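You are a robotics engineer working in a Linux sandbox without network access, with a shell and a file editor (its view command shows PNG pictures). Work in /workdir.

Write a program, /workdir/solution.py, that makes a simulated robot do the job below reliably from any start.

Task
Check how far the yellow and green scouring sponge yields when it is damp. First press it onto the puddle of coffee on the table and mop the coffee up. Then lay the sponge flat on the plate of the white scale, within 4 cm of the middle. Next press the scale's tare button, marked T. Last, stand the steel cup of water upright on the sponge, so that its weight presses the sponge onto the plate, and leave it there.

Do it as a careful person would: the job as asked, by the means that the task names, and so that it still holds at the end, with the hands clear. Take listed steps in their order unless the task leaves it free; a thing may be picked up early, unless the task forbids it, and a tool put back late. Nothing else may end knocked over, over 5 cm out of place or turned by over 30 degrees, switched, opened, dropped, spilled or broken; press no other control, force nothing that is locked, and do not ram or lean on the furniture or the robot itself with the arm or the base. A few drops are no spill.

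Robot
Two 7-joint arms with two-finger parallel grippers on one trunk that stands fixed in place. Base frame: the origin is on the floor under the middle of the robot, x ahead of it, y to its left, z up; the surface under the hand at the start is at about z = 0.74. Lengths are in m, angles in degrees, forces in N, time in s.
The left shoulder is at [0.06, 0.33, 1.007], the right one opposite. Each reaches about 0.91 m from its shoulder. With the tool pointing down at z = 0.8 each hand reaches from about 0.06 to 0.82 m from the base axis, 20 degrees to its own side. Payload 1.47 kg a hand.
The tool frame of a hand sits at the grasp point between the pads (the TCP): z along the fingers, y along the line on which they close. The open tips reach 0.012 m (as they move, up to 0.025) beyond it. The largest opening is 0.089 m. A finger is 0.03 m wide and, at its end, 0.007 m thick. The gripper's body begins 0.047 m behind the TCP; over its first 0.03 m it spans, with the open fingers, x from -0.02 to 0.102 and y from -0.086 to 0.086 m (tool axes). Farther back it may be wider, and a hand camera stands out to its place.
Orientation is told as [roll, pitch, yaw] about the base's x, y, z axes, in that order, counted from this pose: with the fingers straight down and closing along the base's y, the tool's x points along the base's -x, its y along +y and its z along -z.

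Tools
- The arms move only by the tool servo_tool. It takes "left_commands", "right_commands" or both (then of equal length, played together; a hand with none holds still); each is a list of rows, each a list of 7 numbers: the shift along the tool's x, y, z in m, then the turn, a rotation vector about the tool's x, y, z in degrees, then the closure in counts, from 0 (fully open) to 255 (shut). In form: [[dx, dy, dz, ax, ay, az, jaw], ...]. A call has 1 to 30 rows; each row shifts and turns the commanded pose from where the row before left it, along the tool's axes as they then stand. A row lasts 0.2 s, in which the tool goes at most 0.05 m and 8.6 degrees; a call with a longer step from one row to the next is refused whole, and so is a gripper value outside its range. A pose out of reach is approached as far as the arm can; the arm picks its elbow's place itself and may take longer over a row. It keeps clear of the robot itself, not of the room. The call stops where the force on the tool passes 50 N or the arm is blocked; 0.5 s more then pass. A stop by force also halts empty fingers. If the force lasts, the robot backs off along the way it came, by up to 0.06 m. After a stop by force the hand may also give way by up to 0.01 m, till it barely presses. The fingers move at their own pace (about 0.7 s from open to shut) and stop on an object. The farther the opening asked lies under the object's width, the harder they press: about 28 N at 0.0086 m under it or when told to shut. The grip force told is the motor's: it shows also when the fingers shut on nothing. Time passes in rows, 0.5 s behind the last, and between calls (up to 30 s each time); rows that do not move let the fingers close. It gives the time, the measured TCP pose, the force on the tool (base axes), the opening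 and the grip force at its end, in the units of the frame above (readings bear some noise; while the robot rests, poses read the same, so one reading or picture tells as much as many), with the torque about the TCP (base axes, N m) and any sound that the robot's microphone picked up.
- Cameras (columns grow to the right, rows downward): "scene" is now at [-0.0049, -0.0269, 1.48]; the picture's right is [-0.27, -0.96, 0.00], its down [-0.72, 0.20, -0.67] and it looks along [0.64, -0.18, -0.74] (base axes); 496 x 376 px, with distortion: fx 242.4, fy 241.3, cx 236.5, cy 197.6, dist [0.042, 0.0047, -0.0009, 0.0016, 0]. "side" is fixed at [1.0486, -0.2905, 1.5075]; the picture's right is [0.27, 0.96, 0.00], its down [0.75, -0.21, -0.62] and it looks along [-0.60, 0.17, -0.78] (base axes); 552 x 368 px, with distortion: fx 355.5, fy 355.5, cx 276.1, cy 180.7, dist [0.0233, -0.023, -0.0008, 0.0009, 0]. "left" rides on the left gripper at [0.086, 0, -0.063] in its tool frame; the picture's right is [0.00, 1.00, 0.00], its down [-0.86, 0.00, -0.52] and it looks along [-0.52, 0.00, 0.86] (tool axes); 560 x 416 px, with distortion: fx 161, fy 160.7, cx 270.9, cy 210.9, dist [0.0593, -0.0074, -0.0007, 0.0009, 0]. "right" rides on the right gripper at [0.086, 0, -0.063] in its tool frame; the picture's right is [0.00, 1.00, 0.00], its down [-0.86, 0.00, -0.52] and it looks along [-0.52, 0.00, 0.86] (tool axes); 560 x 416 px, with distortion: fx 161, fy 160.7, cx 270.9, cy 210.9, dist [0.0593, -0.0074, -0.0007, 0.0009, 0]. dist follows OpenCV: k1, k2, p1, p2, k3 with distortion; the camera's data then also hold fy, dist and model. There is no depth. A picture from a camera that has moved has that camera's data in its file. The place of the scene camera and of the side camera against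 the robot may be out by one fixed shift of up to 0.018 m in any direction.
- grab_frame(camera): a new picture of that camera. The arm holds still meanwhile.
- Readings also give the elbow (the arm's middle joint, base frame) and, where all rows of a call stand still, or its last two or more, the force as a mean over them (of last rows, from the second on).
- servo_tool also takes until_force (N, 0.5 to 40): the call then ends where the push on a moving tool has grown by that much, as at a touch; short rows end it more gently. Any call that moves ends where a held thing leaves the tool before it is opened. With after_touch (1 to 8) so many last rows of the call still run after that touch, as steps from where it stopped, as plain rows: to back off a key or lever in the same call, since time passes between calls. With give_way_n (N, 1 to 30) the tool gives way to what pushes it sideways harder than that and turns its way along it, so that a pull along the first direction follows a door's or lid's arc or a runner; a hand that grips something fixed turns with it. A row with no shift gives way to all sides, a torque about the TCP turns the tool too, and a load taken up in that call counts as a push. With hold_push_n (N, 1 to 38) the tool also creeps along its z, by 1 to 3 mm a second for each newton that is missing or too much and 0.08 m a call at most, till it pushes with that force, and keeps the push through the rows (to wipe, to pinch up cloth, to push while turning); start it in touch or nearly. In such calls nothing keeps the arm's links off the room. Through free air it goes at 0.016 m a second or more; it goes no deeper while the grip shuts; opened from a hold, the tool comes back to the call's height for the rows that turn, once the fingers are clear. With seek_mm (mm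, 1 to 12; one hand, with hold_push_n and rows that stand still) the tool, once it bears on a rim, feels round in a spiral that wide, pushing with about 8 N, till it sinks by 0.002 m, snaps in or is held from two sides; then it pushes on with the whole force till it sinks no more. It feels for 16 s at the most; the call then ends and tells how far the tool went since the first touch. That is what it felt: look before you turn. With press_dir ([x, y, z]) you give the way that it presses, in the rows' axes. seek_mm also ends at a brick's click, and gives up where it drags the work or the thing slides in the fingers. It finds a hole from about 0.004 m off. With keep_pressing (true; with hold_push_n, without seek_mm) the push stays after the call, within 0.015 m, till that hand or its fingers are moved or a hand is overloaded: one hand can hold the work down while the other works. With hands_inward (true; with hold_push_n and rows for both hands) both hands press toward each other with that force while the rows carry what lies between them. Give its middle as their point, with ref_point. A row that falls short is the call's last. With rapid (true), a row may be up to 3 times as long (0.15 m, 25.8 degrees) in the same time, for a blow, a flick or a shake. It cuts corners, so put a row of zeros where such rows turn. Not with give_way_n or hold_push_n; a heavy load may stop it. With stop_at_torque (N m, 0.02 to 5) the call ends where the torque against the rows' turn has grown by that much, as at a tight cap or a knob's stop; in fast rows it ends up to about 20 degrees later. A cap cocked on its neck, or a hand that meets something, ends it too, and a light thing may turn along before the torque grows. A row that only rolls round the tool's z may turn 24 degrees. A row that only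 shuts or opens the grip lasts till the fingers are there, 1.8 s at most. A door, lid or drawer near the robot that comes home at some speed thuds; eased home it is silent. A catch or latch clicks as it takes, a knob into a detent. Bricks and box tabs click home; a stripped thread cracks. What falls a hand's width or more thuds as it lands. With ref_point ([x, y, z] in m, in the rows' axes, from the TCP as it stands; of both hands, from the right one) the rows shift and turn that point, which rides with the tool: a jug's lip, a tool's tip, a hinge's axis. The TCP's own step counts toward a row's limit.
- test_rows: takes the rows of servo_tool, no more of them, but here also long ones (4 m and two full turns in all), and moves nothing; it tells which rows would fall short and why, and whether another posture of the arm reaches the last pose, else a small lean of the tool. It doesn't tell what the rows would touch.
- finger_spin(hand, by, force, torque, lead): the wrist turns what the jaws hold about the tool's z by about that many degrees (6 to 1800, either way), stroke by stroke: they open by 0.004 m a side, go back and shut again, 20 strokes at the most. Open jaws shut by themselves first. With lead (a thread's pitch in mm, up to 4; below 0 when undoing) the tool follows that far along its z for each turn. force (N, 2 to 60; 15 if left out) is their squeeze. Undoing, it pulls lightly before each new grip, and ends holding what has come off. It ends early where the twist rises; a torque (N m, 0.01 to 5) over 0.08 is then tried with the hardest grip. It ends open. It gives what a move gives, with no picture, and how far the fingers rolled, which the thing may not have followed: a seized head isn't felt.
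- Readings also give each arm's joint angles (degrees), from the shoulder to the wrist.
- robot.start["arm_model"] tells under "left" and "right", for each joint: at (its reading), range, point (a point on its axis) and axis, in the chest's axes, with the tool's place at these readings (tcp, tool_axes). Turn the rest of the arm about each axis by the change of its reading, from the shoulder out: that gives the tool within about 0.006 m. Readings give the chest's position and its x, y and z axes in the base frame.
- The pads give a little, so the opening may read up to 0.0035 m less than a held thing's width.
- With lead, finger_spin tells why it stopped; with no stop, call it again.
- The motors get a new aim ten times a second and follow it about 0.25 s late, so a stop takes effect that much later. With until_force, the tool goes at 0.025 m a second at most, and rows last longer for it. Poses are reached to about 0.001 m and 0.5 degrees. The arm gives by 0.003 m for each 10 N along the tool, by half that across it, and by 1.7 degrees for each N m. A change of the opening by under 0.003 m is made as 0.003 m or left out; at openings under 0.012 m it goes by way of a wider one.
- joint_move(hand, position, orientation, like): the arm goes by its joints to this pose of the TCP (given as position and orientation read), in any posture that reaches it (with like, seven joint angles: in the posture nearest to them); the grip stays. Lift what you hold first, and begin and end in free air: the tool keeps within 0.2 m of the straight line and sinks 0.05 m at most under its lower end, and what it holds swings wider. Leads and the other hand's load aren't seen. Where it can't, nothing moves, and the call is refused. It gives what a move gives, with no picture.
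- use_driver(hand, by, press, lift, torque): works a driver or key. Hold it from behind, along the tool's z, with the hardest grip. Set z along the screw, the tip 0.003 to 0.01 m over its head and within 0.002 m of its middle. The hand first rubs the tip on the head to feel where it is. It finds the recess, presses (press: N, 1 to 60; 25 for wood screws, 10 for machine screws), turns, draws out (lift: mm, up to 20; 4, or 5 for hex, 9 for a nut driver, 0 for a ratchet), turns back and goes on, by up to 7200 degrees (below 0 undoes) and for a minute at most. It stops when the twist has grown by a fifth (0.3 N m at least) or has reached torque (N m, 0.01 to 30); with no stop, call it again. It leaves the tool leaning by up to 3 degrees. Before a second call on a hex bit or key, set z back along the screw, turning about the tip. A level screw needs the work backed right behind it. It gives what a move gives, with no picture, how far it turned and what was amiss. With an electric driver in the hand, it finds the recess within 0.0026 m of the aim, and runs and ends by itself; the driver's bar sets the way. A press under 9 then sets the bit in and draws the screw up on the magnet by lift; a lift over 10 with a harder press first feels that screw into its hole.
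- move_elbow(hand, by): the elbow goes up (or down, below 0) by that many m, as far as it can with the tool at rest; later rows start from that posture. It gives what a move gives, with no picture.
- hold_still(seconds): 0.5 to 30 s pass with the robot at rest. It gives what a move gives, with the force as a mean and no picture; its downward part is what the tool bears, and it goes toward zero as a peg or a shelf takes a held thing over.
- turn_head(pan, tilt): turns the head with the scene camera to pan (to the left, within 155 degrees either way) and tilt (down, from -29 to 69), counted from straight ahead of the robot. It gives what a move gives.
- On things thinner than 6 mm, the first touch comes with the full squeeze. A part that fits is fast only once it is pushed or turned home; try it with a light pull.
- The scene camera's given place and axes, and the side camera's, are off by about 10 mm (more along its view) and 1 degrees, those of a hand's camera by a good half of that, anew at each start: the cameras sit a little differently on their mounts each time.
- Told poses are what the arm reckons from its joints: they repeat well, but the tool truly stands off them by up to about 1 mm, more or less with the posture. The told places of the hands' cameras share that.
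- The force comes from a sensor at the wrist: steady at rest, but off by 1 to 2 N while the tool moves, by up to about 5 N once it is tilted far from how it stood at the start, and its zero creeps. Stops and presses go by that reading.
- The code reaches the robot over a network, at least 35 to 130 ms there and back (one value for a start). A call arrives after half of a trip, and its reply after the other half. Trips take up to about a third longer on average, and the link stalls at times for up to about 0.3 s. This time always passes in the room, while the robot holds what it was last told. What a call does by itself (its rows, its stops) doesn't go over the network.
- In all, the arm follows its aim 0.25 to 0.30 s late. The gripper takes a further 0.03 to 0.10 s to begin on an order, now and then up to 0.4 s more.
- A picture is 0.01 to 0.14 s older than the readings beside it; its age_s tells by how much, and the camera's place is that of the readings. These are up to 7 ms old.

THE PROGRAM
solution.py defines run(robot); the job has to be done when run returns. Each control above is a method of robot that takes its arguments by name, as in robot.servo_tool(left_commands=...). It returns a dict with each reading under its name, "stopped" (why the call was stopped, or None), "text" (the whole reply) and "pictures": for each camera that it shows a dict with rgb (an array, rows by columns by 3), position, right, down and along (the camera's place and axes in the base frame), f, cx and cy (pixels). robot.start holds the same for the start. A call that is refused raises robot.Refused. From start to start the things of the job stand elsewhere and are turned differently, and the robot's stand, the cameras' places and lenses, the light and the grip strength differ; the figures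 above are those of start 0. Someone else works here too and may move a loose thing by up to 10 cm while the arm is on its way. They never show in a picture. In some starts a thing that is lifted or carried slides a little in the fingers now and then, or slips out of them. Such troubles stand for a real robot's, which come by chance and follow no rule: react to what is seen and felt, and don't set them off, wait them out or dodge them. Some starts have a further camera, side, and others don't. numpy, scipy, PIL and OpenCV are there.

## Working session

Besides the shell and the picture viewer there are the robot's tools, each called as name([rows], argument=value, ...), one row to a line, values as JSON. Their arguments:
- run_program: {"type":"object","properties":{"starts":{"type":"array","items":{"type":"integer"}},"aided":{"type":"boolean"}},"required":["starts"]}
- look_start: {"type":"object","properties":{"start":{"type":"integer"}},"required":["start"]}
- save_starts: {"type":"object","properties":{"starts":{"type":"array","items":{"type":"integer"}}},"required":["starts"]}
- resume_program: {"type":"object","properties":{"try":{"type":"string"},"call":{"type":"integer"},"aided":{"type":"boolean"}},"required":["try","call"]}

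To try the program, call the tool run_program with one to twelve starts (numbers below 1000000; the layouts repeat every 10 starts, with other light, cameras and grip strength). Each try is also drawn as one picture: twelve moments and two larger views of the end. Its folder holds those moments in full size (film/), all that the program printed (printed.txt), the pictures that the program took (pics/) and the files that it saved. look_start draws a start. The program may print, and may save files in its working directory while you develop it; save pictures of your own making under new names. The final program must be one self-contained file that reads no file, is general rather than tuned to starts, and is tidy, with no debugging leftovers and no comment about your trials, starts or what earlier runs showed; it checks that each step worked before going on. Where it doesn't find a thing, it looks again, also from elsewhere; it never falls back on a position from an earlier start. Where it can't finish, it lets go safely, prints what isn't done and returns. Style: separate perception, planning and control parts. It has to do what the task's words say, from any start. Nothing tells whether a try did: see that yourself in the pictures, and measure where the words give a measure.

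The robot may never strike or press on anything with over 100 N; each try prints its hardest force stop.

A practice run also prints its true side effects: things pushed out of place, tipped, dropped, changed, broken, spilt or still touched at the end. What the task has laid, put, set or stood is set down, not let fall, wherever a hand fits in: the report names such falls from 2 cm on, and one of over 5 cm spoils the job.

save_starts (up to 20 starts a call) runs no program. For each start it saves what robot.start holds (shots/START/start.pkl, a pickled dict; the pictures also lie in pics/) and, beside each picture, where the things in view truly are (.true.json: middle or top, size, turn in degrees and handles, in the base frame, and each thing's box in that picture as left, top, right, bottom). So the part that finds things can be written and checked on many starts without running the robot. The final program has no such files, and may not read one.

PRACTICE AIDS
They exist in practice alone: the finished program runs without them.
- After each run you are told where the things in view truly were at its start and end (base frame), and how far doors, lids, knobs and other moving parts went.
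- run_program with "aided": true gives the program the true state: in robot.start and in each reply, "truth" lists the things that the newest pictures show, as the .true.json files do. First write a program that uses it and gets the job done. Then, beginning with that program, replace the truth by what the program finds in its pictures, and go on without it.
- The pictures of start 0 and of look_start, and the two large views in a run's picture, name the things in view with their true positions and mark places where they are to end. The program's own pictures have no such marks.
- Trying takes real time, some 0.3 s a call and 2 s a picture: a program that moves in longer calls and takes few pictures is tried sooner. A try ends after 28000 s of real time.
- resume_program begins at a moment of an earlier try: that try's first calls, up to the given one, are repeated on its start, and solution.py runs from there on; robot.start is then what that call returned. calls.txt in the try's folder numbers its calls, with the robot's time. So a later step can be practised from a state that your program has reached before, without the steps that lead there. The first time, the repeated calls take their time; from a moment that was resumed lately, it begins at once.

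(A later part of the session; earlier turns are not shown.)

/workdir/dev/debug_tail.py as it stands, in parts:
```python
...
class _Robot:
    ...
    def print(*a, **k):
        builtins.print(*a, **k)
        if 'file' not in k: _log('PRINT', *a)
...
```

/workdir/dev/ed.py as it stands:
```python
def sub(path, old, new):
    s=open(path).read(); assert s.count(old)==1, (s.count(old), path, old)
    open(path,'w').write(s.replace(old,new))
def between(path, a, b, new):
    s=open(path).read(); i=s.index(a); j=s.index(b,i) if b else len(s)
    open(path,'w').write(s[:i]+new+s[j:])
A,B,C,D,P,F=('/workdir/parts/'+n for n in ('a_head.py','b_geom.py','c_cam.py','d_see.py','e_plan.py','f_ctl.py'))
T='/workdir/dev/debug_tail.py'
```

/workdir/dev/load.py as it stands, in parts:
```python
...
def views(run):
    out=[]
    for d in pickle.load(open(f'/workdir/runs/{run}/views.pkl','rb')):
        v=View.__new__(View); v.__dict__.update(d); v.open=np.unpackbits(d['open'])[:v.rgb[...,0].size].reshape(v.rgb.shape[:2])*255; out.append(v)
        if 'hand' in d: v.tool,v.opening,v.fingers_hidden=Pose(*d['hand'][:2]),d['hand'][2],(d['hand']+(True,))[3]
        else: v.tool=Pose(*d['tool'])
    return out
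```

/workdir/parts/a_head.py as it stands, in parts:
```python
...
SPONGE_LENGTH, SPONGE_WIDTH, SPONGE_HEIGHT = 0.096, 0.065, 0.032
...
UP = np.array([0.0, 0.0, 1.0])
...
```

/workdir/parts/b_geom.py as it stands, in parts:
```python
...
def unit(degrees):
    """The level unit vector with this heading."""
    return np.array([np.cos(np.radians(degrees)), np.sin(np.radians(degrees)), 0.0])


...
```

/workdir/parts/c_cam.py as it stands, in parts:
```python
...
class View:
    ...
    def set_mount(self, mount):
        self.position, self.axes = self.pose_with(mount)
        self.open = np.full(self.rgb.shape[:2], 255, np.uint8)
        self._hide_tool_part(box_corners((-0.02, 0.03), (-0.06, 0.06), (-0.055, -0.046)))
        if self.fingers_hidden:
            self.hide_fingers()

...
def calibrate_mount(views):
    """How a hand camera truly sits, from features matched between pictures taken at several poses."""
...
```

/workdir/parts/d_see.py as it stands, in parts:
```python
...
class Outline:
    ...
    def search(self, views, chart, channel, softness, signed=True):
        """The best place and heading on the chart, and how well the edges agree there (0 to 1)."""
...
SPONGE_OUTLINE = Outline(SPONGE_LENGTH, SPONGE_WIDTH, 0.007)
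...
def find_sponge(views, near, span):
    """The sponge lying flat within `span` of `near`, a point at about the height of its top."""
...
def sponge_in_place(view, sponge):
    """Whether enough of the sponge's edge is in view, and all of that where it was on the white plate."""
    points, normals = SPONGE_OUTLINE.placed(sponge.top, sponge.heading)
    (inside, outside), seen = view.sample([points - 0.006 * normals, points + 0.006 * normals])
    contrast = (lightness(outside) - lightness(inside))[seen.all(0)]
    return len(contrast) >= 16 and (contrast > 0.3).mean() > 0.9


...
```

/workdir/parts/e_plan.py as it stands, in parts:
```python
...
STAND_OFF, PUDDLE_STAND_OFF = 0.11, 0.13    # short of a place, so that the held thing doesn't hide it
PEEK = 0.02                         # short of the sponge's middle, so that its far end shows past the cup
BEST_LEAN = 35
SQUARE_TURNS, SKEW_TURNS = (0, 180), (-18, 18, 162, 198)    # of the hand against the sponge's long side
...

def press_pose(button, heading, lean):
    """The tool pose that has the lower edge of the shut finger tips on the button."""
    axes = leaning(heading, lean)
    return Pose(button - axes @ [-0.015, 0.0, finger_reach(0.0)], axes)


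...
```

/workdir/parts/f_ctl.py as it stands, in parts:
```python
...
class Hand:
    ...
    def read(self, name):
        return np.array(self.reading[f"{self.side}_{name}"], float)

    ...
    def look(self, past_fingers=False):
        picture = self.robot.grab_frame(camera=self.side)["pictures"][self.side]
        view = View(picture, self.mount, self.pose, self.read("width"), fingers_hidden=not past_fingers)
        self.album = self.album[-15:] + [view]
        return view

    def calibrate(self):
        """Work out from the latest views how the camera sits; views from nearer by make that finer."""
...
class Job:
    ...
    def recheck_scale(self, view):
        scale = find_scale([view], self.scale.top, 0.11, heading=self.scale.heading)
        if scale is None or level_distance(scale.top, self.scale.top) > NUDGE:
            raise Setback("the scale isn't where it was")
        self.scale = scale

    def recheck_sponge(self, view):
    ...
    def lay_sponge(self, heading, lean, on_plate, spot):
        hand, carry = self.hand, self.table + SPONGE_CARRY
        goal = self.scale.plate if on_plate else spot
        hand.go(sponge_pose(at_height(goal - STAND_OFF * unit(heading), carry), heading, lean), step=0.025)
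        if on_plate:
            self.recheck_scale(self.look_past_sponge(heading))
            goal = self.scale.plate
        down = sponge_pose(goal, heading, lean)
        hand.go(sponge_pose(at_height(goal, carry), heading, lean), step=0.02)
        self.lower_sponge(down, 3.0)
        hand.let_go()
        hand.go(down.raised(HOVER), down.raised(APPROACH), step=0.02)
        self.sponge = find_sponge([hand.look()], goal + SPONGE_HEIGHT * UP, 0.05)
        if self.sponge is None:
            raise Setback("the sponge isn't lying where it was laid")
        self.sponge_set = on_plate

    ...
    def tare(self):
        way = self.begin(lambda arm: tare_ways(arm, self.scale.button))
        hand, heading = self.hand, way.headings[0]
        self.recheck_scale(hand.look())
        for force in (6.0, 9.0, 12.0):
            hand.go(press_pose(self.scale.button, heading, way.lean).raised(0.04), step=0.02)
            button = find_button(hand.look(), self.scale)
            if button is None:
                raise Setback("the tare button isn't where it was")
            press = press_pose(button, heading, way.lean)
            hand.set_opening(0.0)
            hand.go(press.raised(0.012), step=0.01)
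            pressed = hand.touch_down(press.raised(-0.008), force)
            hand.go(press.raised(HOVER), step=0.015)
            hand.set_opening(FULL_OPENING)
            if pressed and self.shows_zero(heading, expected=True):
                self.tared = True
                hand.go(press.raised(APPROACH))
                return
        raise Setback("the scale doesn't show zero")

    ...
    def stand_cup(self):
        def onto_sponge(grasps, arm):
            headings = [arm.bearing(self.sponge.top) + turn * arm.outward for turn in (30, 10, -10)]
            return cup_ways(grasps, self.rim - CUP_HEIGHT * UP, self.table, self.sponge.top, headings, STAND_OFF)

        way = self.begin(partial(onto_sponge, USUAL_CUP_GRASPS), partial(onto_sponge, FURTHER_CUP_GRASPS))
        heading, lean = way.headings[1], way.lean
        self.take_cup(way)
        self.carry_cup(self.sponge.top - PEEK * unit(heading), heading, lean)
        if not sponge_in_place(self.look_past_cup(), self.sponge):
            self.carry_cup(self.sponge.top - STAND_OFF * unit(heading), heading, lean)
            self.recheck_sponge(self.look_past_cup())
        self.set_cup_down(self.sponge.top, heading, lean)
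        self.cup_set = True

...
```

View /workdir/dev/v.png

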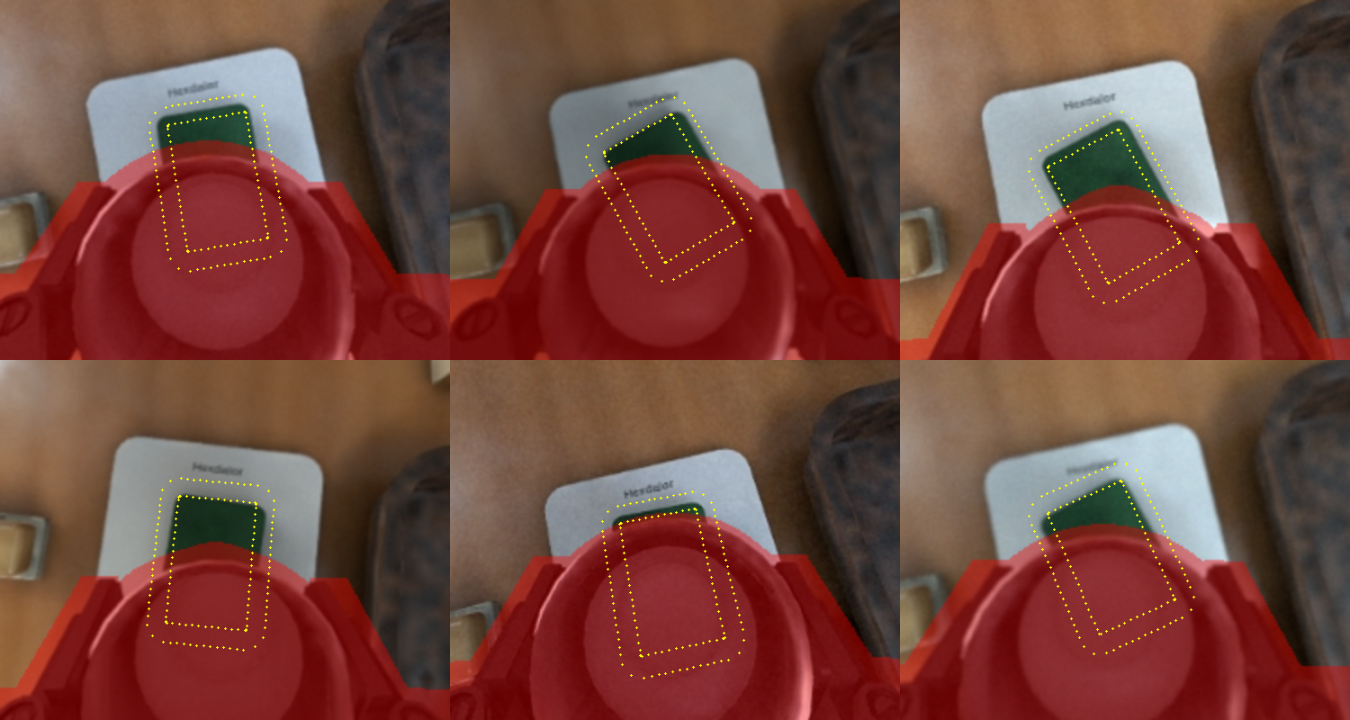

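```bash
cd /workdir/dev && python3 - <<'E'
from ed import *
sub(P,'''PEEK = 0.02                         # short of the sponge's middle, so that its far end shows past the cup
''','')
sub(P,'''def press_pose(''','''def peek_distance(lean):
    """How far short of the sponge's middle the held cup lets the camera see the sponge's far end."""
    return 0.022 + 0.001 * (lean - BEST_LEAN)


def press_pose(''')
sub(F,'self.sponge.top - PEEK * unit(heading)','self.sponge.top - peek_distance(lean) * unit(heading)')
sub(D,'[points - 0.006 * normals, points + 0.006 * normals]','[points - 0.0065 * normals, points + 0.0065 * normals]')
sub(D,'(contrast > 0.3).mean() > 0.9','(contrast > 0.25).mean() > 0.88')
sub(F,'''        self.sponge = find_sponge([hand.look()], goal + SPONGE_HEIGHT * UP, 0.05)
''','''        view = hand.look()
        hand.calibrate()
        self.sponge = find_sponge([view], goal + SPONGE_HEIGHT * UP, 0.05)
''')
sub(F,'''        self.recheck_scale(hand.look())
''','''        view = hand.look()
        self.recheck_scale(view)
        self.recheck_sponge(view)
''')
E
cat > t20.py <<'E'
from load import *
import load
rng=np.random.default_rng(4)
fit=SPONGE_OUTLINE.fit; search=SPONGE_OUTLINE.search; got=[]
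SPONGE_OUTLINE.fit=lambda *a:(got.append(round(fit(*a)[2],2)),fit(*a))[1]
SPONGE_OUTLINE.search=lambda *a:(got.append(round(search(*a)[0],2)),search(*a))[1]
import re
for p in sorted(glob.glob('../runs/012_*')):
    run=p.split('/')[-1]; V=views(run); s=int(run.split('start')[1])%10; off=np.array([0.05*(s in(6,7)),-0.05*(s==5),0])
    log=open(p+'/log.txt').read().split('\n'); idx=lambda pat:[int(l.split()[2]) for l in log if ' look ' in l and pat in l]
    t=np.array({0:(0.799,-0.092),1:(0.8,-0.092),2:(0.799,-0.091),3:(0.794,-0.094),4:(0.795,-0.09),5:(0.801,-0.141),6:(0.845,-0.094),7:(0.849,-0.089),8:(0.798,-0.089),9:(0.8,-0.091)}[s])
    m=calibrate_mount(V[:12]); out=[]
    for i in (idx('move_sponge/lay_sponge/look')[-1],idx('work/tare/look')[0]):
        V[i].set_mount(m); got.clear(); sp=find_sponge([V[i]],np.array([0.798,-0.09,0.79])+off,0.04); out+= [((sp.top[:2]-t)*1000).round(1),round(sp.heading),list(got)]
        v=V[i]; v.rgb=np.clip(cv2.GaussianBlur(v.rgb.astype(np.float32),(0,0),1.1)*np.array([1.15,1.26,1.05])+rng.normal(0,4,v.rgb.shape),0,255).astype(np.uint8); got.clear(); sp=find_sponge([V[i]],np.array([0.798,-0.09,0.79])+off,0.04); out+=[list(got),sp is not None,'|']
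    print(run,*out)
E
python3 t20.py
```

```text
012_start20 [-2.1  1. ] -2 [0.77, 0.46] [0.74, 0.39] True | [ 1.7 -0.2] -2 [0.77, 0.47] [0.74, 0.51] True |
012_start21 [ 2.5 -1. ] -2 [0.78, 0.49] [0.76, 0.42] True | [-3.3 -0.9] -2 [0.79, 0.47] [0.76, 0.46] True |
012_start22 [2.9 4.7] 18 [0.74, 0.47] [0.71, 0.4] True | [-2.7 -2.5] 18 [0.75, 0.47] [0.72, 0.46] True |
012_start23 [1.4 3.4] 17 [0.78, 0.47] [0.75, 0.39] True | [-4.2 -2. ] 16 [0.76, 0.47] [0.74, 0.47] True |
012_start24 [1.1 0.9] 1 [0.77, 0.47] [0.75, 0.39] True | [-0.7  1.4] -2 [0.77, 0.47] [0.74, 0.47] True |
012_start25 [2.8 0.1] 14 [0.78, 0.49] [0.76, 0.36] True | [-3.4 -1.1] 14 [0.78, 0.47] [0.75, 0.46] True |
012_start26 [5.3 1.4] 1 [0.74, 0.44] [0.72, 0.39] True | [-4.5  0.1] 2 [0.73, 0.4] [0.7, 0.47] True |
012_start27 [0.3 0.3] -3 [0.82, 0.68] [0.78, 0.46] True | [1.7 0.3] -4 [0.81, 0.72] [0.78, 0.44] True |
012_start28 [-3.4 -1.6] -2 [0.77, 0.47] [0.74, 0.46] True | [-5.6  0.7] -1 [0.77, 0.47] [0.74, 0.43] True |
012_start29 [3.5 0.8] 12 [0.73, 0.4] [0.71, 0.36] True | [-4.3  0.7] 17 [0.73, 0.46] [0.71, 0.5] True |
```

```bash
cd /workdir && cat build.sh && wc -l parts/* && cat parts/a_head* parts/b_geom* parts/c_cam*
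```

```text
#!/bin/sh
cd /workdir; if [ "$1" = final ]; then cat parts/*.py > solution.py; else cat parts/*.py dev/debug_tail.py > solution.py; fi; python3 -m py_compile solution.py && wc -l solution.py
   33 parts/a_head.py
   64 parts/b_geom.py
  142 parts/c_cam.py
  369 parts/d_see.py
  243 parts/e_plan.py
  557 parts/f_ctl.py
 1408 total
"""Mop up the coffee with the sponge, lay the sponge on the scale, tare, and stand the cup on it.

Perception measures the things in pictures, mostly those of the hand cameras. Planning plays
paths on a model of the arm and picks those that keep clear of the room. Control carries them
out, and checks each step by sight or feel before the next one begins.
"""
from dataclasses import dataclass, replace
from functools import partial
from itertools import product

import cv2
import numpy as np
from scipy.optimize import least_squares
from scipy.spatial.distance import cdist
from scipy.spatial.transform import Rotation

# ======================================================================================
# Sizes of the things and of the gripper (m)
# ======================================================================================
SPONGE_LENGTH, SPONGE_WIDTH, SPONGE_HEIGHT = 0.096, 0.065, 0.032
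SCALE_LENGTH, SCALE_WIDTH, SCALE_HEIGHT = 0.22, 0.17, 0.018
PLATE_SETBACK, PANEL_SETBACK = 0.018, -0.086    # from the scale's middle, away from its display
BUTTON_ASIDE, BUTTON_RADIUS, BUTTON_HEIGHT = -0.055, 0.009, 0.003
CUP_RADIUS, CUP_HEIGHT = 0.036, 0.078
TRAY_FLOOR_HEIGHT, TRAY_RIM_HEIGHT = 0.008, 0.055
KETTLE_HEIGHT = 0.22                            # of its lid's edge over the table
KETTLE_GAUGE_TO_HANDLE = 100                    # degrees round its axis
ROUGH_TABLE_HEIGHT = 0.74
WORK_AREA, WORK_SPAN = (0.62, -0.05), 0.42      # the middle and half the side of what the arms can reach

FULL_OPENING = 0.089
UP = np.array([0.0, 0.0, 1.0])
FINGERS_DOWN = np.diag([-1.0, 1.0, -1.0])


# ======================================================================================
# Geometry
# ======================================================================================
@dataclass
class Pose:
    position: np.ndarray
    axes: np.ndarray    # the tool's x, y and z as columns

    def raised(self, rise):
        return Pose(self.position + rise * UP, self.axes)


def unit(degrees):
    """The level unit vector with this heading."""
    return np.array([np.cos(np.radians(degrees)), np.sin(np.radians(degrees)), 0.0])


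def heading_of(vector):
    return float(np.degrees(np.arctan2(vector[1], vector[0])))


def wrap(degrees, period=360.0):
    return (degrees + period / 2) % period - period / 2


def at_height(point, z):
    return np.array([point[0], point[1], z], float)


def level_distance(a, b):
    return float(np.hypot(a[0] - b[0], a[1] - b[1]))


def snapped(measured, nominal, tolerance=0.004):
    """The value nearest to the nominal one that a measurement with this tolerance allows."""
    return float(np.clip(nominal, measured - tolerance, measured + tolerance))


def turn_about(axis, degrees):
    return Rotation.from_euler(axis, degrees, degrees=True).as_matrix()


def leaning(heading, lean):
    """Tool axes with the fingers leaning from straight down toward `heading`, the camera on top."""
    return turn_about("z", heading) @ turn_about("y", -lean) @ turn_about("z", 180) @ FINGERS_DOWN


def axes_from_reading(orientation):
    return turn_about("xyz", orientation) @ FINGERS_DOWN


def reading_from_axes(axes):
    return Rotation.from_matrix(axes @ FINGERS_DOWN).as_euler("xyz", degrees=True)


def box_corners(xs, ys, zs):
    return np.array([(x, y, z) for x in xs for y in ys for z in zs], float)


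def finger_reach(opening):
    """How far the finger tips stand beyond the TCP at this opening."""
    return 0.025 - 0.013 * (opening / FULL_OPENING) ** 2


# ======================================================================================
# Perception: pictures
# ======================================================================================
class View:
    """A picture from a hand's camera. `mount` corrects its told pose: shift and turn in camera axes."""

    def __init__(self, picture, mount, tool, opening, fingers_hidden):
        self.rgb = np.ascontiguousarray(picture["rgb"])
        self.lens = np.array([[picture["f"], 0, picture["cx"]],
                              [0, picture.get("fy", picture["f"]), picture["cy"]],
                              [0, 0, 1]], float)
        self.dist = np.array(picture.get("dist", np.zeros(5)), float)
        self.told_position = np.array(picture["position"], float)
        told_axes = np.array([picture["right"], picture["down"], picture["along"]], float).T
        self.told_axes = Rotation.from_matrix(told_axes).as_matrix()
        self.tool, self.opening, self.fingers_hidden = tool, opening, fingers_hidden
        self.set_mount(np.zeros(6) if mount is None else mount)

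    def pose_with(self, mount):
        return (self.told_position + self.told_axes @ mount[:3],
                self.told_axes @ Rotation.from_rotvec(mount[3:]).as_matrix())

    def set_mount(self, mount):
        self.position, self.axes = self.pose_with(mount)
        self.open = np.full(self.rgb.shape[:2], 255, np.uint8)
        self._hide_tool_part(box_corners((-0.02, 0.03), (-0.06, 0.06), (-0.055, -0.046)))
        if self.fingers_hidden:
            self.hide_fingers()

    def hide_fingers(self):
        half, tip = self.opening / 2, finger_reach(self.opening)
        for side in (1, -1):
            finger = box_corners((-0.016, 0.016), (side * (half - 0.002), side * (half + 0.011)),
                                 (tip - 0.05, tip + 0.002))
            knuckle = box_corners((-0.018, 0.02), (side * (half - 0.003), side * (half + 0.027)),
                                  (tip - 0.055, tip - 0.037))
            root = box_corners((-0.018, 0.022), (side * 0.02, side * (half + 0.045)), (-0.062, -0.05))
            self._hide_tool_part(finger)
            self._hide_tool_part(np.vstack([knuckle, root]))

    def _hide_tool_part(self, corners):
        self.hide(self.tool.position + corners @ self.tool.axes.T)

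    def hide(self, points):
        """Blank out the convex body with these corners."""
        pixels, _ = self.project(points)
        cv2.fillConvexPoly(self.open, cv2.convexHull(np.round(pixels).astype(np.int32)), 0)

    def project(self, points):
        """Pixels of base-frame points, and which of them lie in front of the lens."""
        local = (np.asarray(points, float) - self.position) @ self.axes
        depth = local[..., 2]
        x, y = (local[..., i] / np.maximum(depth, 1e-3) for i in (0, 1))
        ahead = (depth > 1e-3) & (x * x + y * y < 5.0)
        r2 = np.minimum(x * x + y * y, 5.0)
        k1, k2, p1, p2, k3 = self.dist
        radial = 1 + r2 * (k1 + r2 * (k2 + r2 * k3))
        u = x * radial + 2 * p1 * x * y + p2 * (r2 + 2 * x * x)
        v = y * radial + p1 * (r2 + 2 * y * y) + 2 * p2 * x * y
        pixels = np.stack([u * self.lens[0, 0] + self.lens[0, 2], v * self.lens[1, 1] + self.lens[1, 2]], -1)
        return np.clip(pixels, -4000, 4000), ahead

    def directions(self, pixels):
        """Camera-frame directions, at depth 1, of these pixels."""
        flat = cv2.undistortPointsIter(np.reshape(pixels, (-1, 1, 2)).astype(float), self.lens, self.dist,
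                                       None, None, (3, 30, 1e-7)).reshape(-1, 2)
        return np.c_[flat, np.ones(len(flat))]

    def sample(self, points):
        """Colours at a 2-D array of base-frame points, and which of these are in plain view."""
        pixels, ahead = self.project(points)
        pixels = pixels.astype(np.float32)
        colours = cv2.remap(self.rgb, pixels, None, cv2.INTER_LINEAR, borderMode=cv2.BORDER_REPLICATE)
        seen = ahead & (cv2.remap(self.open, pixels, None, cv2.INTER_NEAREST) > 0)
        return colours.astype(np.float32), seen


class Chart:
    """A level grid over which pictures are laid flat: rows run along `heading`, columns to its left."""

    def __init__(self, centre, length, width, step, heading=0.0):
        self.centre, self.step, self.heading = np.array(centre, float), step, heading
        self.middle = np.array([round(length / 2 / step), round(width / 2 / step)])
        self.shape = tuple(2 * self.middle + 1)
        self.points = self.point(*np.indices(self.shape))

    def point(self, row, column):
        ahead = (np.asarray(row)[..., None] - self.middle[0]) * self.step
        left = (np.asarray(column)[..., None] - self.middle[1]) * self.step
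        return self.centre + ahead * unit(self.heading) + left * unit(self.heading + 90)

    def cell(self, points):
        offset = np.asarray(points) - self.centre
        return np.stack([offset @ unit(self.heading), offset @ unit(self.heading + 90)], -1) / self.step + self.middle

    def picture(self, views):
        """Colours and visibility of the cells; the median over several views drops glare and tall things."""
        colours, seen = map(np.array, zip(*(view.sample(self.points) for view in views)))
        if len(views) == 1:
            return colours[0], seen[0]
        count = seen.sum(0)
        ranked = np.sort(np.where(seen[..., None], colours, 255.0), axis=0)
        rank = np.maximum(count - 1, 0) // 2
        return np.take_along_axis(ranked, rank[None, ..., None], 0)[0], count > 0


def calibrate_mount(views):
    """How a hand camera truly sits, from features matched between pictures taken at several poses."""
    sift, matcher = cv2.SIFT_create(contrastThreshold=0.015, enable_precise_upscale=True), cv2.BFMatcher()
    features = []
    for view in views:
        keys, descriptors = sift.detectAndCompute(cv2.cvtColor(view.rgb, cv2.COLOR_RGB2GRAY), view.open)
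        features.append((np.array([key.pt for key in keys]), descriptors))
    pairs = []
    for i, (pixels_i, descriptors_i) in enumerate(features):
        for j, (pixels_j, descriptors_j) in enumerate(features[:i]):
            if min(len(pixels_i), len(pixels_j)) < 2:
                continue
            matches = [(a.queryIdx, a.trainIdx) for a, b in matcher.knnMatch(descriptors_i, descriptors_j, k=2)
                       if a.distance < 0.75 * b.distance
                       and np.linalg.norm(pixels_i[a.queryIdx] - pixels_j[a.trainIdx]) > 4]
            if matches:
                in_i, in_j = np.array(matches).T
                pairs.append((i, j, views[i].directions(pixels_i[in_i]), views[j].directions(pixels_j[in_j])))
    if not pairs:
        return None

    def epipolar_pixels(mount):
        poses, errors = [view.pose_with(mount) for view in views], []
        for i, j, a, b in pairs:
            essential = poses[i][1].T @ np.cross(np.eye(3), poses[j][0] - poses[i][0]) @ poses[j][1]
            line_a, line_b = b @ essential.T, a @ essential
            errors.append((a * line_a).sum(1) / np.sqrt((line_a[:, :2] ** 2 + line_b[:, :2] ** 2).sum(1) + 1e-12))
        return np.concatenate(errors) * views[0].lens[0, 0]

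    mount, spread = np.zeros(6), np.array([0.01] * 3 + [0.02] * 3)
    for tolerance in (2.0, 0.7, 0.3):
        mount = least_squares(lambda m: np.r_[epipolar_pixels(m) / tolerance, m / spread], mount,
                              loss="cauchy", x_scale=spread).x
    return mount if (np.abs(epipolar_pixels(mount)) < 1).sum() >= 60 else None
```

```bash
cd /workdir && cat parts/d_see*
```

```text
# ======================================================================================
# Perception: outlines
# ======================================================================================
def lightness(colours):
    """Log of the blue channel, in which white and steel stand out from wood and wicker."""
    return np.log(colours[..., 2] + 12.0)


def darkness(colours):
    return -lightness(colours)


def blueness(colours):
    return np.log(colours[..., 2] + 8.0) - np.log(colours[..., 0] + 8.0)


def greenness(colours):
    return np.log(colours[..., 1] + 8.0) - np.log(colours[..., 0] + 8.0)


def yellowness(colours):
    return 2 * np.log(colours[..., 1] + 8.0) - np.log(colours[..., 0] + 8.0) - np.log(colours[..., 2] + 8.0)


def blurred(image, sigma):
    return cv2.GaussianBlur(image.astype(np.float32), (0, 0), sigma)


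class Outline:
    """A level rounded rectangle, as points with outward normals; a circle if the corners meet."""

    def __init__(self, length, width, corner, count=72):
        angles = np.linspace(0, 2 * np.pi, 360, endpoint=False) + np.pi / 360
        normals = np.c_[np.cos(angles), np.sin(angles)]
        ring = np.sign(normals) * (np.array([length, width]) / 2 - corner) + corner * normals
        run = np.r_[0, np.cumsum(np.linalg.norm(np.diff(ring, axis=0, append=ring[:1]), axis=1))]
        at = np.linspace(0, run[-1], count, endpoint=False)
        self.points, self.normals = (
            np.c_[[np.interp(at, run[:-1], column, period=run[-1]) for column in table.T]].T
            for table in (ring, normals))
        self.radius = float(np.linalg.norm(ring, axis=1).max())
        self.round = length == width == 2 * corner

    def placed(self, centre, heading):
        axes = np.array([unit(heading), unit(heading + 90)])
        return centre + self.points @ axes, self.normals @ axes

    def search(self, views, chart, channel, softness, signed=True):
        """The best place and heading on the chart, and how well the edges agree there (0 to 1)."""
        fields, weight = np.zeros((len(views), 2, *chart.shape), np.float32), np.zeros(chart.shape, np.float32)
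        for field, view in zip(fields, views):
            colours, seen = view.sample(chart.points)
            seen = cv2.erode(seen.astype(np.uint8), np.ones((5, 5), np.uint8))
            slopes = np.array(np.gradient(blurred(channel(colours), 1.0)))
            field[:] = -slopes * seen / (np.hypot(*slopes) + softness)
            weight += seen
        if not signed:
            fields = np.stack([fields[:, 0] ** 2 - fields[:, 1] ** 2, 2 * fields[:, 0] * fields[:, 1]], 1)
        field = fields.sum(0)
        half = int(self.radius / chart.step) + 2
        best = (-1.0, None, None)
        for turn in (0,) if self.round else range(-90, 90, 3):
            points, normals = self.placed(np.zeros(3), turn)
            down, across = normals[:, 0], normals[:, 1]
            votes = (down, across) if signed else (down ** 2 - across ** 2, 2 * down * across)
            cells = tuple(np.round(points[:, :2] / chart.step).astype(int).T + half)
            sums = []
            for image, values in zip((*field, weight), (*votes, np.ones(len(points)))):
                kernel = np.zeros((2 * half + 1,) * 2, np.float32)
                np.add.at(kernel, cells, values / len(points))
                sums.append(cv2.filter2D(image, -1, kernel, borderType=cv2.BORDER_CONSTANT))
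            score = (sums[0] + sums[1]) / np.maximum(sums[2], 0.6 * len(views))
            if score.max() > best[0]:
                best = (float(score.max()), chart.point(*np.unravel_index(score.argmax(), chart.shape)),
                        chart.heading + turn)
        return best

    def _edges(self, view, centre, heading, channel, reach, signed):
        """Where the picture has its edge across each point of the outline."""
        points, normals = self.placed(centre, heading)
        offsets = np.linspace(-1.5 * reach, 1.5 * reach, 49)
        colours, seen = view.sample(points[:, None] + offsets[:, None] * normals[:, None])
        profile = cv2.GaussianBlur(channel(colours), (9, 3), sigmaX=2.0, sigmaY=0.8)
        fall = -np.gradient(profile, axis=1)[:, 8:-8]
        fall = fall if signed else np.abs(fall)
        peak = fall.argmax(1)
        found = seen[:, 8:-8].all(1) & (peak > 0) & (peak < fall.shape[1] - 1) & (fall.max(1) > 0.004)
        return found, points + offsets[8:-8][peak, None] * normals

    def fit(self, views, centre, heading, channel, reaches, height_slack, signed=True):
        """Refine place, height and heading on the edges; also the share of the outline that fits."""
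        expected_z, share = centre[2], 0.0
        for reach in reaches:
            index, edges, eyes = [], [], []
            for view in views:
                found, points = self._edges(view, centre, heading, channel, reach, signed)
                index += list(np.flatnonzero(found))
                edges += list(points[found])
                eyes += [view.position] * int(found.sum())
            if len(index) < 12:
                return centre, heading, 0.0
            eyes = np.array(eyes)
            rays = np.array(edges) - eyes

            def gaps(pose):
                points, normals = self.placed(pose[:3], 0.0 if self.round else pose[3] * 500)
                hits = eyes + rays * ((pose[2] - eyes[:, 2]) / rays[:, 2])[:, None]
                return ((hits - points[index]) * normals[index]).sum(1)

            def residuals(pose):
                misses = gaps(pose) / 0.001
                return np.r_[misses / np.sqrt(1 + misses ** 2 / 4), (pose[2] - expected_z) / height_slack]

            pose = least_squares(residuals, np.r_[centre, heading / 500], x_scale=0.001).x
            centre, heading = pose[:3], heading if self.round else pose[3] * 500
            share = float((np.abs(gaps(pose)) < 0.0018).sum() / (len(self.points) * len(views)))
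        return centre, heading, share


FIXED = 1e-5    # slack for a height that is known
SCALE_OUTLINE = Outline(SCALE_LENGTH, SCALE_WIDTH, 0.02, 120)
BUTTON_OUTLINE = Outline(2 * BUTTON_RADIUS, 2 * BUTTON_RADIUS, BUTTON_RADIUS, 24)
SPONGE_OUTLINE = Outline(SPONGE_LENGTH, SPONGE_WIDTH, 0.007)
RIM_OUTLINE = Outline(2 * CUP_RADIUS, 2 * CUP_RADIUS, CUP_RADIUS)


# ======================================================================================
# Perception: the things
# ======================================================================================
@dataclass
class Scale:
    top: np.ndarray
    heading: float      # from the display toward the plate

    def point(self, back, left=0.0):
        return self.top + back * unit(self.heading) + left * unit(self.heading + 90)

    @property
    def plate(self):
        return self.point(PLATE_SETBACK)

    @property
    def display(self):
        return self.point(PANEL_SETBACK)

    @property
    def button(self):
        return self.point(PANEL_SETBACK, BUTTON_ASIDE) + BUTTON_HEIGHT * UP

    def covers(self, point):
        back, left = ((point - self.top) @ unit(self.heading + turn) for turn in (0, 90))
        return abs(back) < SCALE_LENGTH / 2 + 0.01 and abs(left) < SCALE_WIDTH / 2 + 0.01


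@dataclass
class Sponge:
    top: np.ndarray
    heading: float      # of its long side


def find_scale(views, near, span, height_slack=FIXED, heading=None):
    """The white scale within `span` of `near`; its button tells the ends apart unless `heading` does."""
    score, top, turn = SCALE_OUTLINE.search(views, Chart(near, 2 * span + 0.3, 2 * span + 0.3, 0.004), lightness, 0.06)
    if score < 0.35:
        return None
    top, turn, share = SCALE_OUTLINE.fit(views, top, turn, lightness, (0.016, 0.008, 0.005), height_slack)
    if share < 0.25:
        return None
    if heading is not None:
        return Scale(top, heading + wrap(turn - heading, 180))
    ends = [Scale(top, wrap(turn + flip)) for flip in (0, 180)]
    scores = [BUTTON_OUTLINE.search(views, Chart(end.button, 0.036, 0.036, 0.001), darkness, 0.03)[0] for end in ends]
    return ends[int(np.argmax(scores))] if abs(scores[0] - scores[1]) > 0.15 else None


def find_button(view, scale):
    """The middle of the top of the dark round tare button."""
    score, centre, _ = BUTTON_OUTLINE.search([view], Chart(scale.button, 0.05, 0.05, 0.001), darkness, 0.03)
    if score < 0.4:
        return None
    centre, _, share = BUTTON_OUTLINE.fit([view], centre, 0.0, darkness, (0.003,), FIXED)
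    return centre if share > 0.6 else None


def count_digits(view, scale):
    """How many digits the display shows, from the width of its centred text; None if unreadable."""
    chart = Chart(scale.display, 0.012, 0.056, 0.0005, scale.heading)
    colours, seen = chart.picture([view])
    if not seen.all():
        return None
    shade = blurred(np.log(colours[..., 1] + 8.0), 1.0)
    ground = cv2.morphologyEx(shade, cv2.MORPH_CLOSE, np.ones((25, 25), np.uint8), borderType=cv2.BORDER_REPLICATE)
    ink = (ground - shade).max(0)
    if ink.max() < 0.25:
        return None
    marks = (np.flatnonzero(ink > 0.4 * ink.max()) - chart.middle[1]) * chart.step
    if abs(marks[0] + marks[-1]) > 0.008:
        return None
    return int(np.searchsorted([0.022, 0.0355, 0.0455], marks[-1] - marks[0]))


def find_sponge(views, near, span):
    """The sponge lying flat within `span` of `near`, a point at about the height of its top."""
    chart = Chart(near, 2 * span + 0.13, 2 * span + 0.13, 0.002)
    colours, seen = chart.picture(views)
    hue, saturation, _ = cv2.split(cv2.cvtColor(blurred(colours, 1.0) / 255, cv2.COLOR_RGB2HSV))
    for lowest, highest, channel in ((105, 185, greenness), (44, 75, yellowness)):
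        mask = seen & (hue > lowest) & (hue < highest) & (saturation > 0.3)
        mask = cv2.morphologyEx(mask.astype(np.uint8), cv2.MORPH_OPEN, np.ones((5, 5), np.uint8))
        found = []
        for contour in cv2.findContours(mask, cv2.RETR_EXTERNAL, cv2.CHAIN_APPROX_SIMPLE)[0]:
            if not 0.45 < cv2.contourArea(contour) * chart.step ** 2 / (SPONGE_LENGTH * SPONGE_WIDTH) < 1.7:
                continue
            column, row = cv2.minAreaRect(contour)[0]
            score, top, heading = SPONGE_OUTLINE.search(
                views, Chart(chart.point(row, column), 0.17, 0.17, 0.002), channel, 0.03)
            top, heading, share = SPONGE_OUTLINE.fit(views, top, heading, channel, (0.008, 0.004), FIXED)
            if score > 0.35 and share > 0.3:
                found.append((score + share, Sponge(top, heading)))
        if found:
            return max(found, key=lambda entry: entry[0])[1]
    return None


def sponge_in_place(view, sponge):
    """Whether enough of the sponge's edge is in view, and all of that where it was on the white plate."""
    points, normals = SPONGE_OUTLINE.placed(sponge.top, sponge.heading)
    (inside, outside), seen = view.sample([points - 0.0065 * normals, points + 0.0065 * normals])
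    contrast = (lightness(outside) - lightness(inside))[seen.all(0)]
    return len(contrast) >= 16 and (contrast > 0.25).mean() > 0.88


def fit_rim(views, near, span):
    """How well a cup's rim fits within `span` of `near`, a point at its height, and its middle.

    It is lighter than the tray and bluer than the table; on the white scale its edge may go either way.
    """
    chart = Chart(near, 2 * span + 0.09, 2 * span + 0.09, 0.002 if span > 0.05 else 0.001)
    trials = [(*RIM_OUTLINE.search(views, chart, channel, softness * chart.step, signed)[:2], channel, signed)
              for channel, softness, signed in ((lightness, 20, True), (blueness, 15, True), (lightness, 20, False))]
    score, rim, channel, signed = max(trials, key=lambda trial: trial[0])
    rim, _, share = RIM_OUTLINE.fit(views, rim, 0.0, channel, (0.005, 0.003), FIXED, signed)
    return (score, rim) if score > 0.38 and share > 0.27 else (0.0, None)


def find_cup(view, near):
    """The middle of the steel cup's rim, close to `near`."""
    return fit_rim([view], near, 0.03)[1]


def measure_slide(view, rim):
    """How far the held cup has slid down in the fingers from `rim`, by the outermost ring of sharp edges."""
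    drops, shifts = np.arange(-0.004, 0.04, 0.002), np.arange(-0.004, 0.0041, 0.001)
    centres = rim + box_corners(shifts, shifts, -drops)
    ring, normals = RIM_OUTLINE.placed(np.zeros(3), 0.0)
    (inner, seen), (outer, _) = (view.sample(centres[:, None] + ring + side * normals) for side in (-0.0007, 0.0007))
    steps = np.abs(np.log(inner + 25) - np.log(outer + 25)).mean(-1)
    sharpness = ((steps / (steps + 0.1) * seen).sum(1) / np.maximum(seen.sum(1), 1)).reshape(-1, len(drops)).max(0)
    return float(drops[np.argmax(sharpness > 0.92 * sharpness.max())])


def locate_sponge(views, table, scale):
    """The sponge anywhere in the work area, on the table or on the scale."""
    sponge = (find_sponge(views, scale.top + SPONGE_HEIGHT * UP, 0.06)
              or find_sponge(views, at_height(WORK_AREA, table + SPONGE_HEIGHT), WORK_SPAN))
    if sponge is not None:
        sponge.top[2] = (scale.top[2] if scale.covers(sponge.top) else table) + SPONGE_HEIGHT
    return sponge


def locate_cup(views, table, scale):
    """The cup's rim anywhere in the work area, with the cup on the tray, the table, the scale or the sponge."""
    fits = []
    for foot, span, on_scale in ((at_height(WORK_AREA, table + TRAY_FLOOR_HEIGHT), WORK_SPAN - 0.05, False),
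                                 (scale.top, SCALE_LENGTH / 2, True),
                                 (scale.plate + SPONGE_HEIGHT * UP, SPONGE_LENGTH / 2 + 0.02, True)):
        score, rim = fit_rim(views, foot + CUP_HEIGHT * UP, span)
        if rim is not None and scale.covers(rim) == on_scale:
            fits.append((score, rim))
    if not fits:
        return None
    rim = max(fits, key=lambda fit: fit[0])[1]
    colours, seen = Chart(at_height(rim, table), 0.13, 0.13, 0.005).picture(views)
    on_table = not scale.covers(rim) and np.median(colours[seen][:, 0]) > 80
    return rim - on_table * TRAY_FLOOR_HEIGHT * UP


def find_coffee(views, near, span, known=None):
    """Points of the table that are under coffee, or None where the place isn't in view.

    Coffee is darker and redder than the wood round it. The puddle is the largest such patch that
    has bare wood on most sides; given `known`, its points, every patch near these counts.
    """
    chart = Chart(near, 2 * span, 2 * span, 0.002)
    colours, seen = chart.picture(views)
    colours = blurred(colours, 0.8) + 4
    red, green, blue = np.log(colours).transpose(2, 0, 1)
    wooden = seen & (red > green) & (red - green < 0.65) & (red - blue > 0.35) & (green > np.log(45))
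    if wooden.sum() < 200:
        return None
    wood_green, wood_tint = np.median(green[wooden]), np.median((red - green)[wooden])
    wet = seen & (green < wood_green - 0.35) & (red - green > wood_tint + 0.1) & (red - green < wood_tint + 0.7)
    wet = cv2.morphologyEx(wet.astype(np.uint8), cv2.MORPH_OPEN, np.ones((2, 2), np.uint8))
    if known is not None:
        was_wet = np.zeros(chart.shape, np.uint8)
        was_wet[tuple(np.clip(np.round(chart.cell(known)).astype(int), 0, np.array(chart.shape) - 1).T)] = 1
        if seen[was_wet > 0].mean() < 0.98:
            return None
        return chart.points[(wet > 0) & (cv2.dilate(was_wet, np.ones((11, 11), np.uint8)) > 0)]
    bare = seen & (green > wood_green - 0.3) & (red - green < wood_tint + 0.15)
    count, labels, stats, _ = cv2.connectedComponentsWithStats(wet)
    for label in sorted(range(1, count), key=lambda i: -stats[i, cv2.CC_STAT_AREA]):
        patch = (labels == label).astype(np.uint8)
        ring = cv2.dilate(patch, np.ones((15, 15), np.uint8)) > cv2.dilate(patch, np.ones((7, 7), np.uint8))
        if 0.0004 < patch.sum() * chart.step ** 2 < 0.03 and (bare & wooden)[ring].mean() > 0.55:
            return chart.points[patch > 0]
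    return None


def find_kettle(views, near, span, scale):
    """Spheres (x, y, z, radius) round the white kettle, the tall thing in the arm's way; `near` is on the table."""
    def shade(view, points):
        colours, seen = view.sample(points)
        return np.where(seen, lightness(colours), np.nan)

    def radius_at(height):
        return 0.082 - 0.1 * height

    def mean_contrast(contrasts, least):
        contrasts = np.clip(contrasts, -1.0, 1.0)
        return np.nansum(contrasts, 0) / np.maximum(np.isfinite(contrasts).sum(0), least)

    chart = Chart(near, 2 * span, 2 * span, 0.005)
    flanks, lids = [], []
    for view in views:
        toward = (view.position - chart.points) * [1, 1, 0]
        toward /= np.linalg.norm(toward, axis=-1, keepdims=True) + 1e-9
        for aside in (np.cross(UP, toward), np.cross(toward, UP)):
            lid = shade(view, chart.points + KETTLE_HEIGHT * UP + 0.035 * (toward + aside))
            for height in (0.07, 0.12, 0.17):
                axis, radius = chart.points + height * UP, radius_at(height)
                flanks.append(shade(view, axis + radius * (0.65 * toward + 0.76 * aside))
                              - shade(view, axis + (radius + 0.015) * aside))
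                lids.append(shade(view, axis + radius * (0.8 * toward + 0.6 * aside)) - lid)
    score = blurred(mean_contrast(flanks, 3 * len(views)) + mean_contrast(lids, 3 * len(views)), 1.0)
    score[np.linalg.norm((chart.points - scale.top)[..., :2], axis=-1) < SCALE_WIDTH] = 0.0
    if score.max() < 0.8:
        return np.zeros((0, 4))
    foot = chart.point(*np.unravel_index(score.argmax(), chart.shape))

    def place(turn, out, height):
        return foot + out * unit(turn) + height * UP

    turns = np.arange(0, 360, 4)
    wall = np.array([[place(turn, radius_at(height), height) for height in (0.08, 0.11, 0.14)] for turn in turns])
    strips = []
    for view in views:
        facing = ((view.position - wall) * (wall - foot))[..., :2].sum(-1) > 0
        shades = np.where(facing, shade(view, wall), np.nan)
        strips += list((np.minimum(np.roll(shades, 4, 0), np.roll(shades, -4, 0)) - shades).T)
    gauge = mean_contrast(strips, 6)
    handle = turns[gauge.argmax()] + KETTLE_GAUGE_TO_HANDLE if gauge.max() > 0.3 else heading_of(-foot)
    bow = [(0.085, 0.203), (0.115, 0.197), (0.124, 0.165), (0.124, 0.13), (0.124, 0.095), (0.11, 0.062)]
    spheres = [(*place(0, 0, height), radius_at(height) + 0.006) for height in (0.04, 0.08, 0.12, 0.16, 0.186)]
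    spheres += [(*place(turn, 0.045, KETTLE_HEIGHT - 0.008), 0.022) for turn in range(0, 360, 40)]
    spheres += [(*place(handle + 180, 0.07, 0.21), 0.022)]
    return np.array(spheres + [(*place(handle, out, height), 0.024) for out, height in bow])
```

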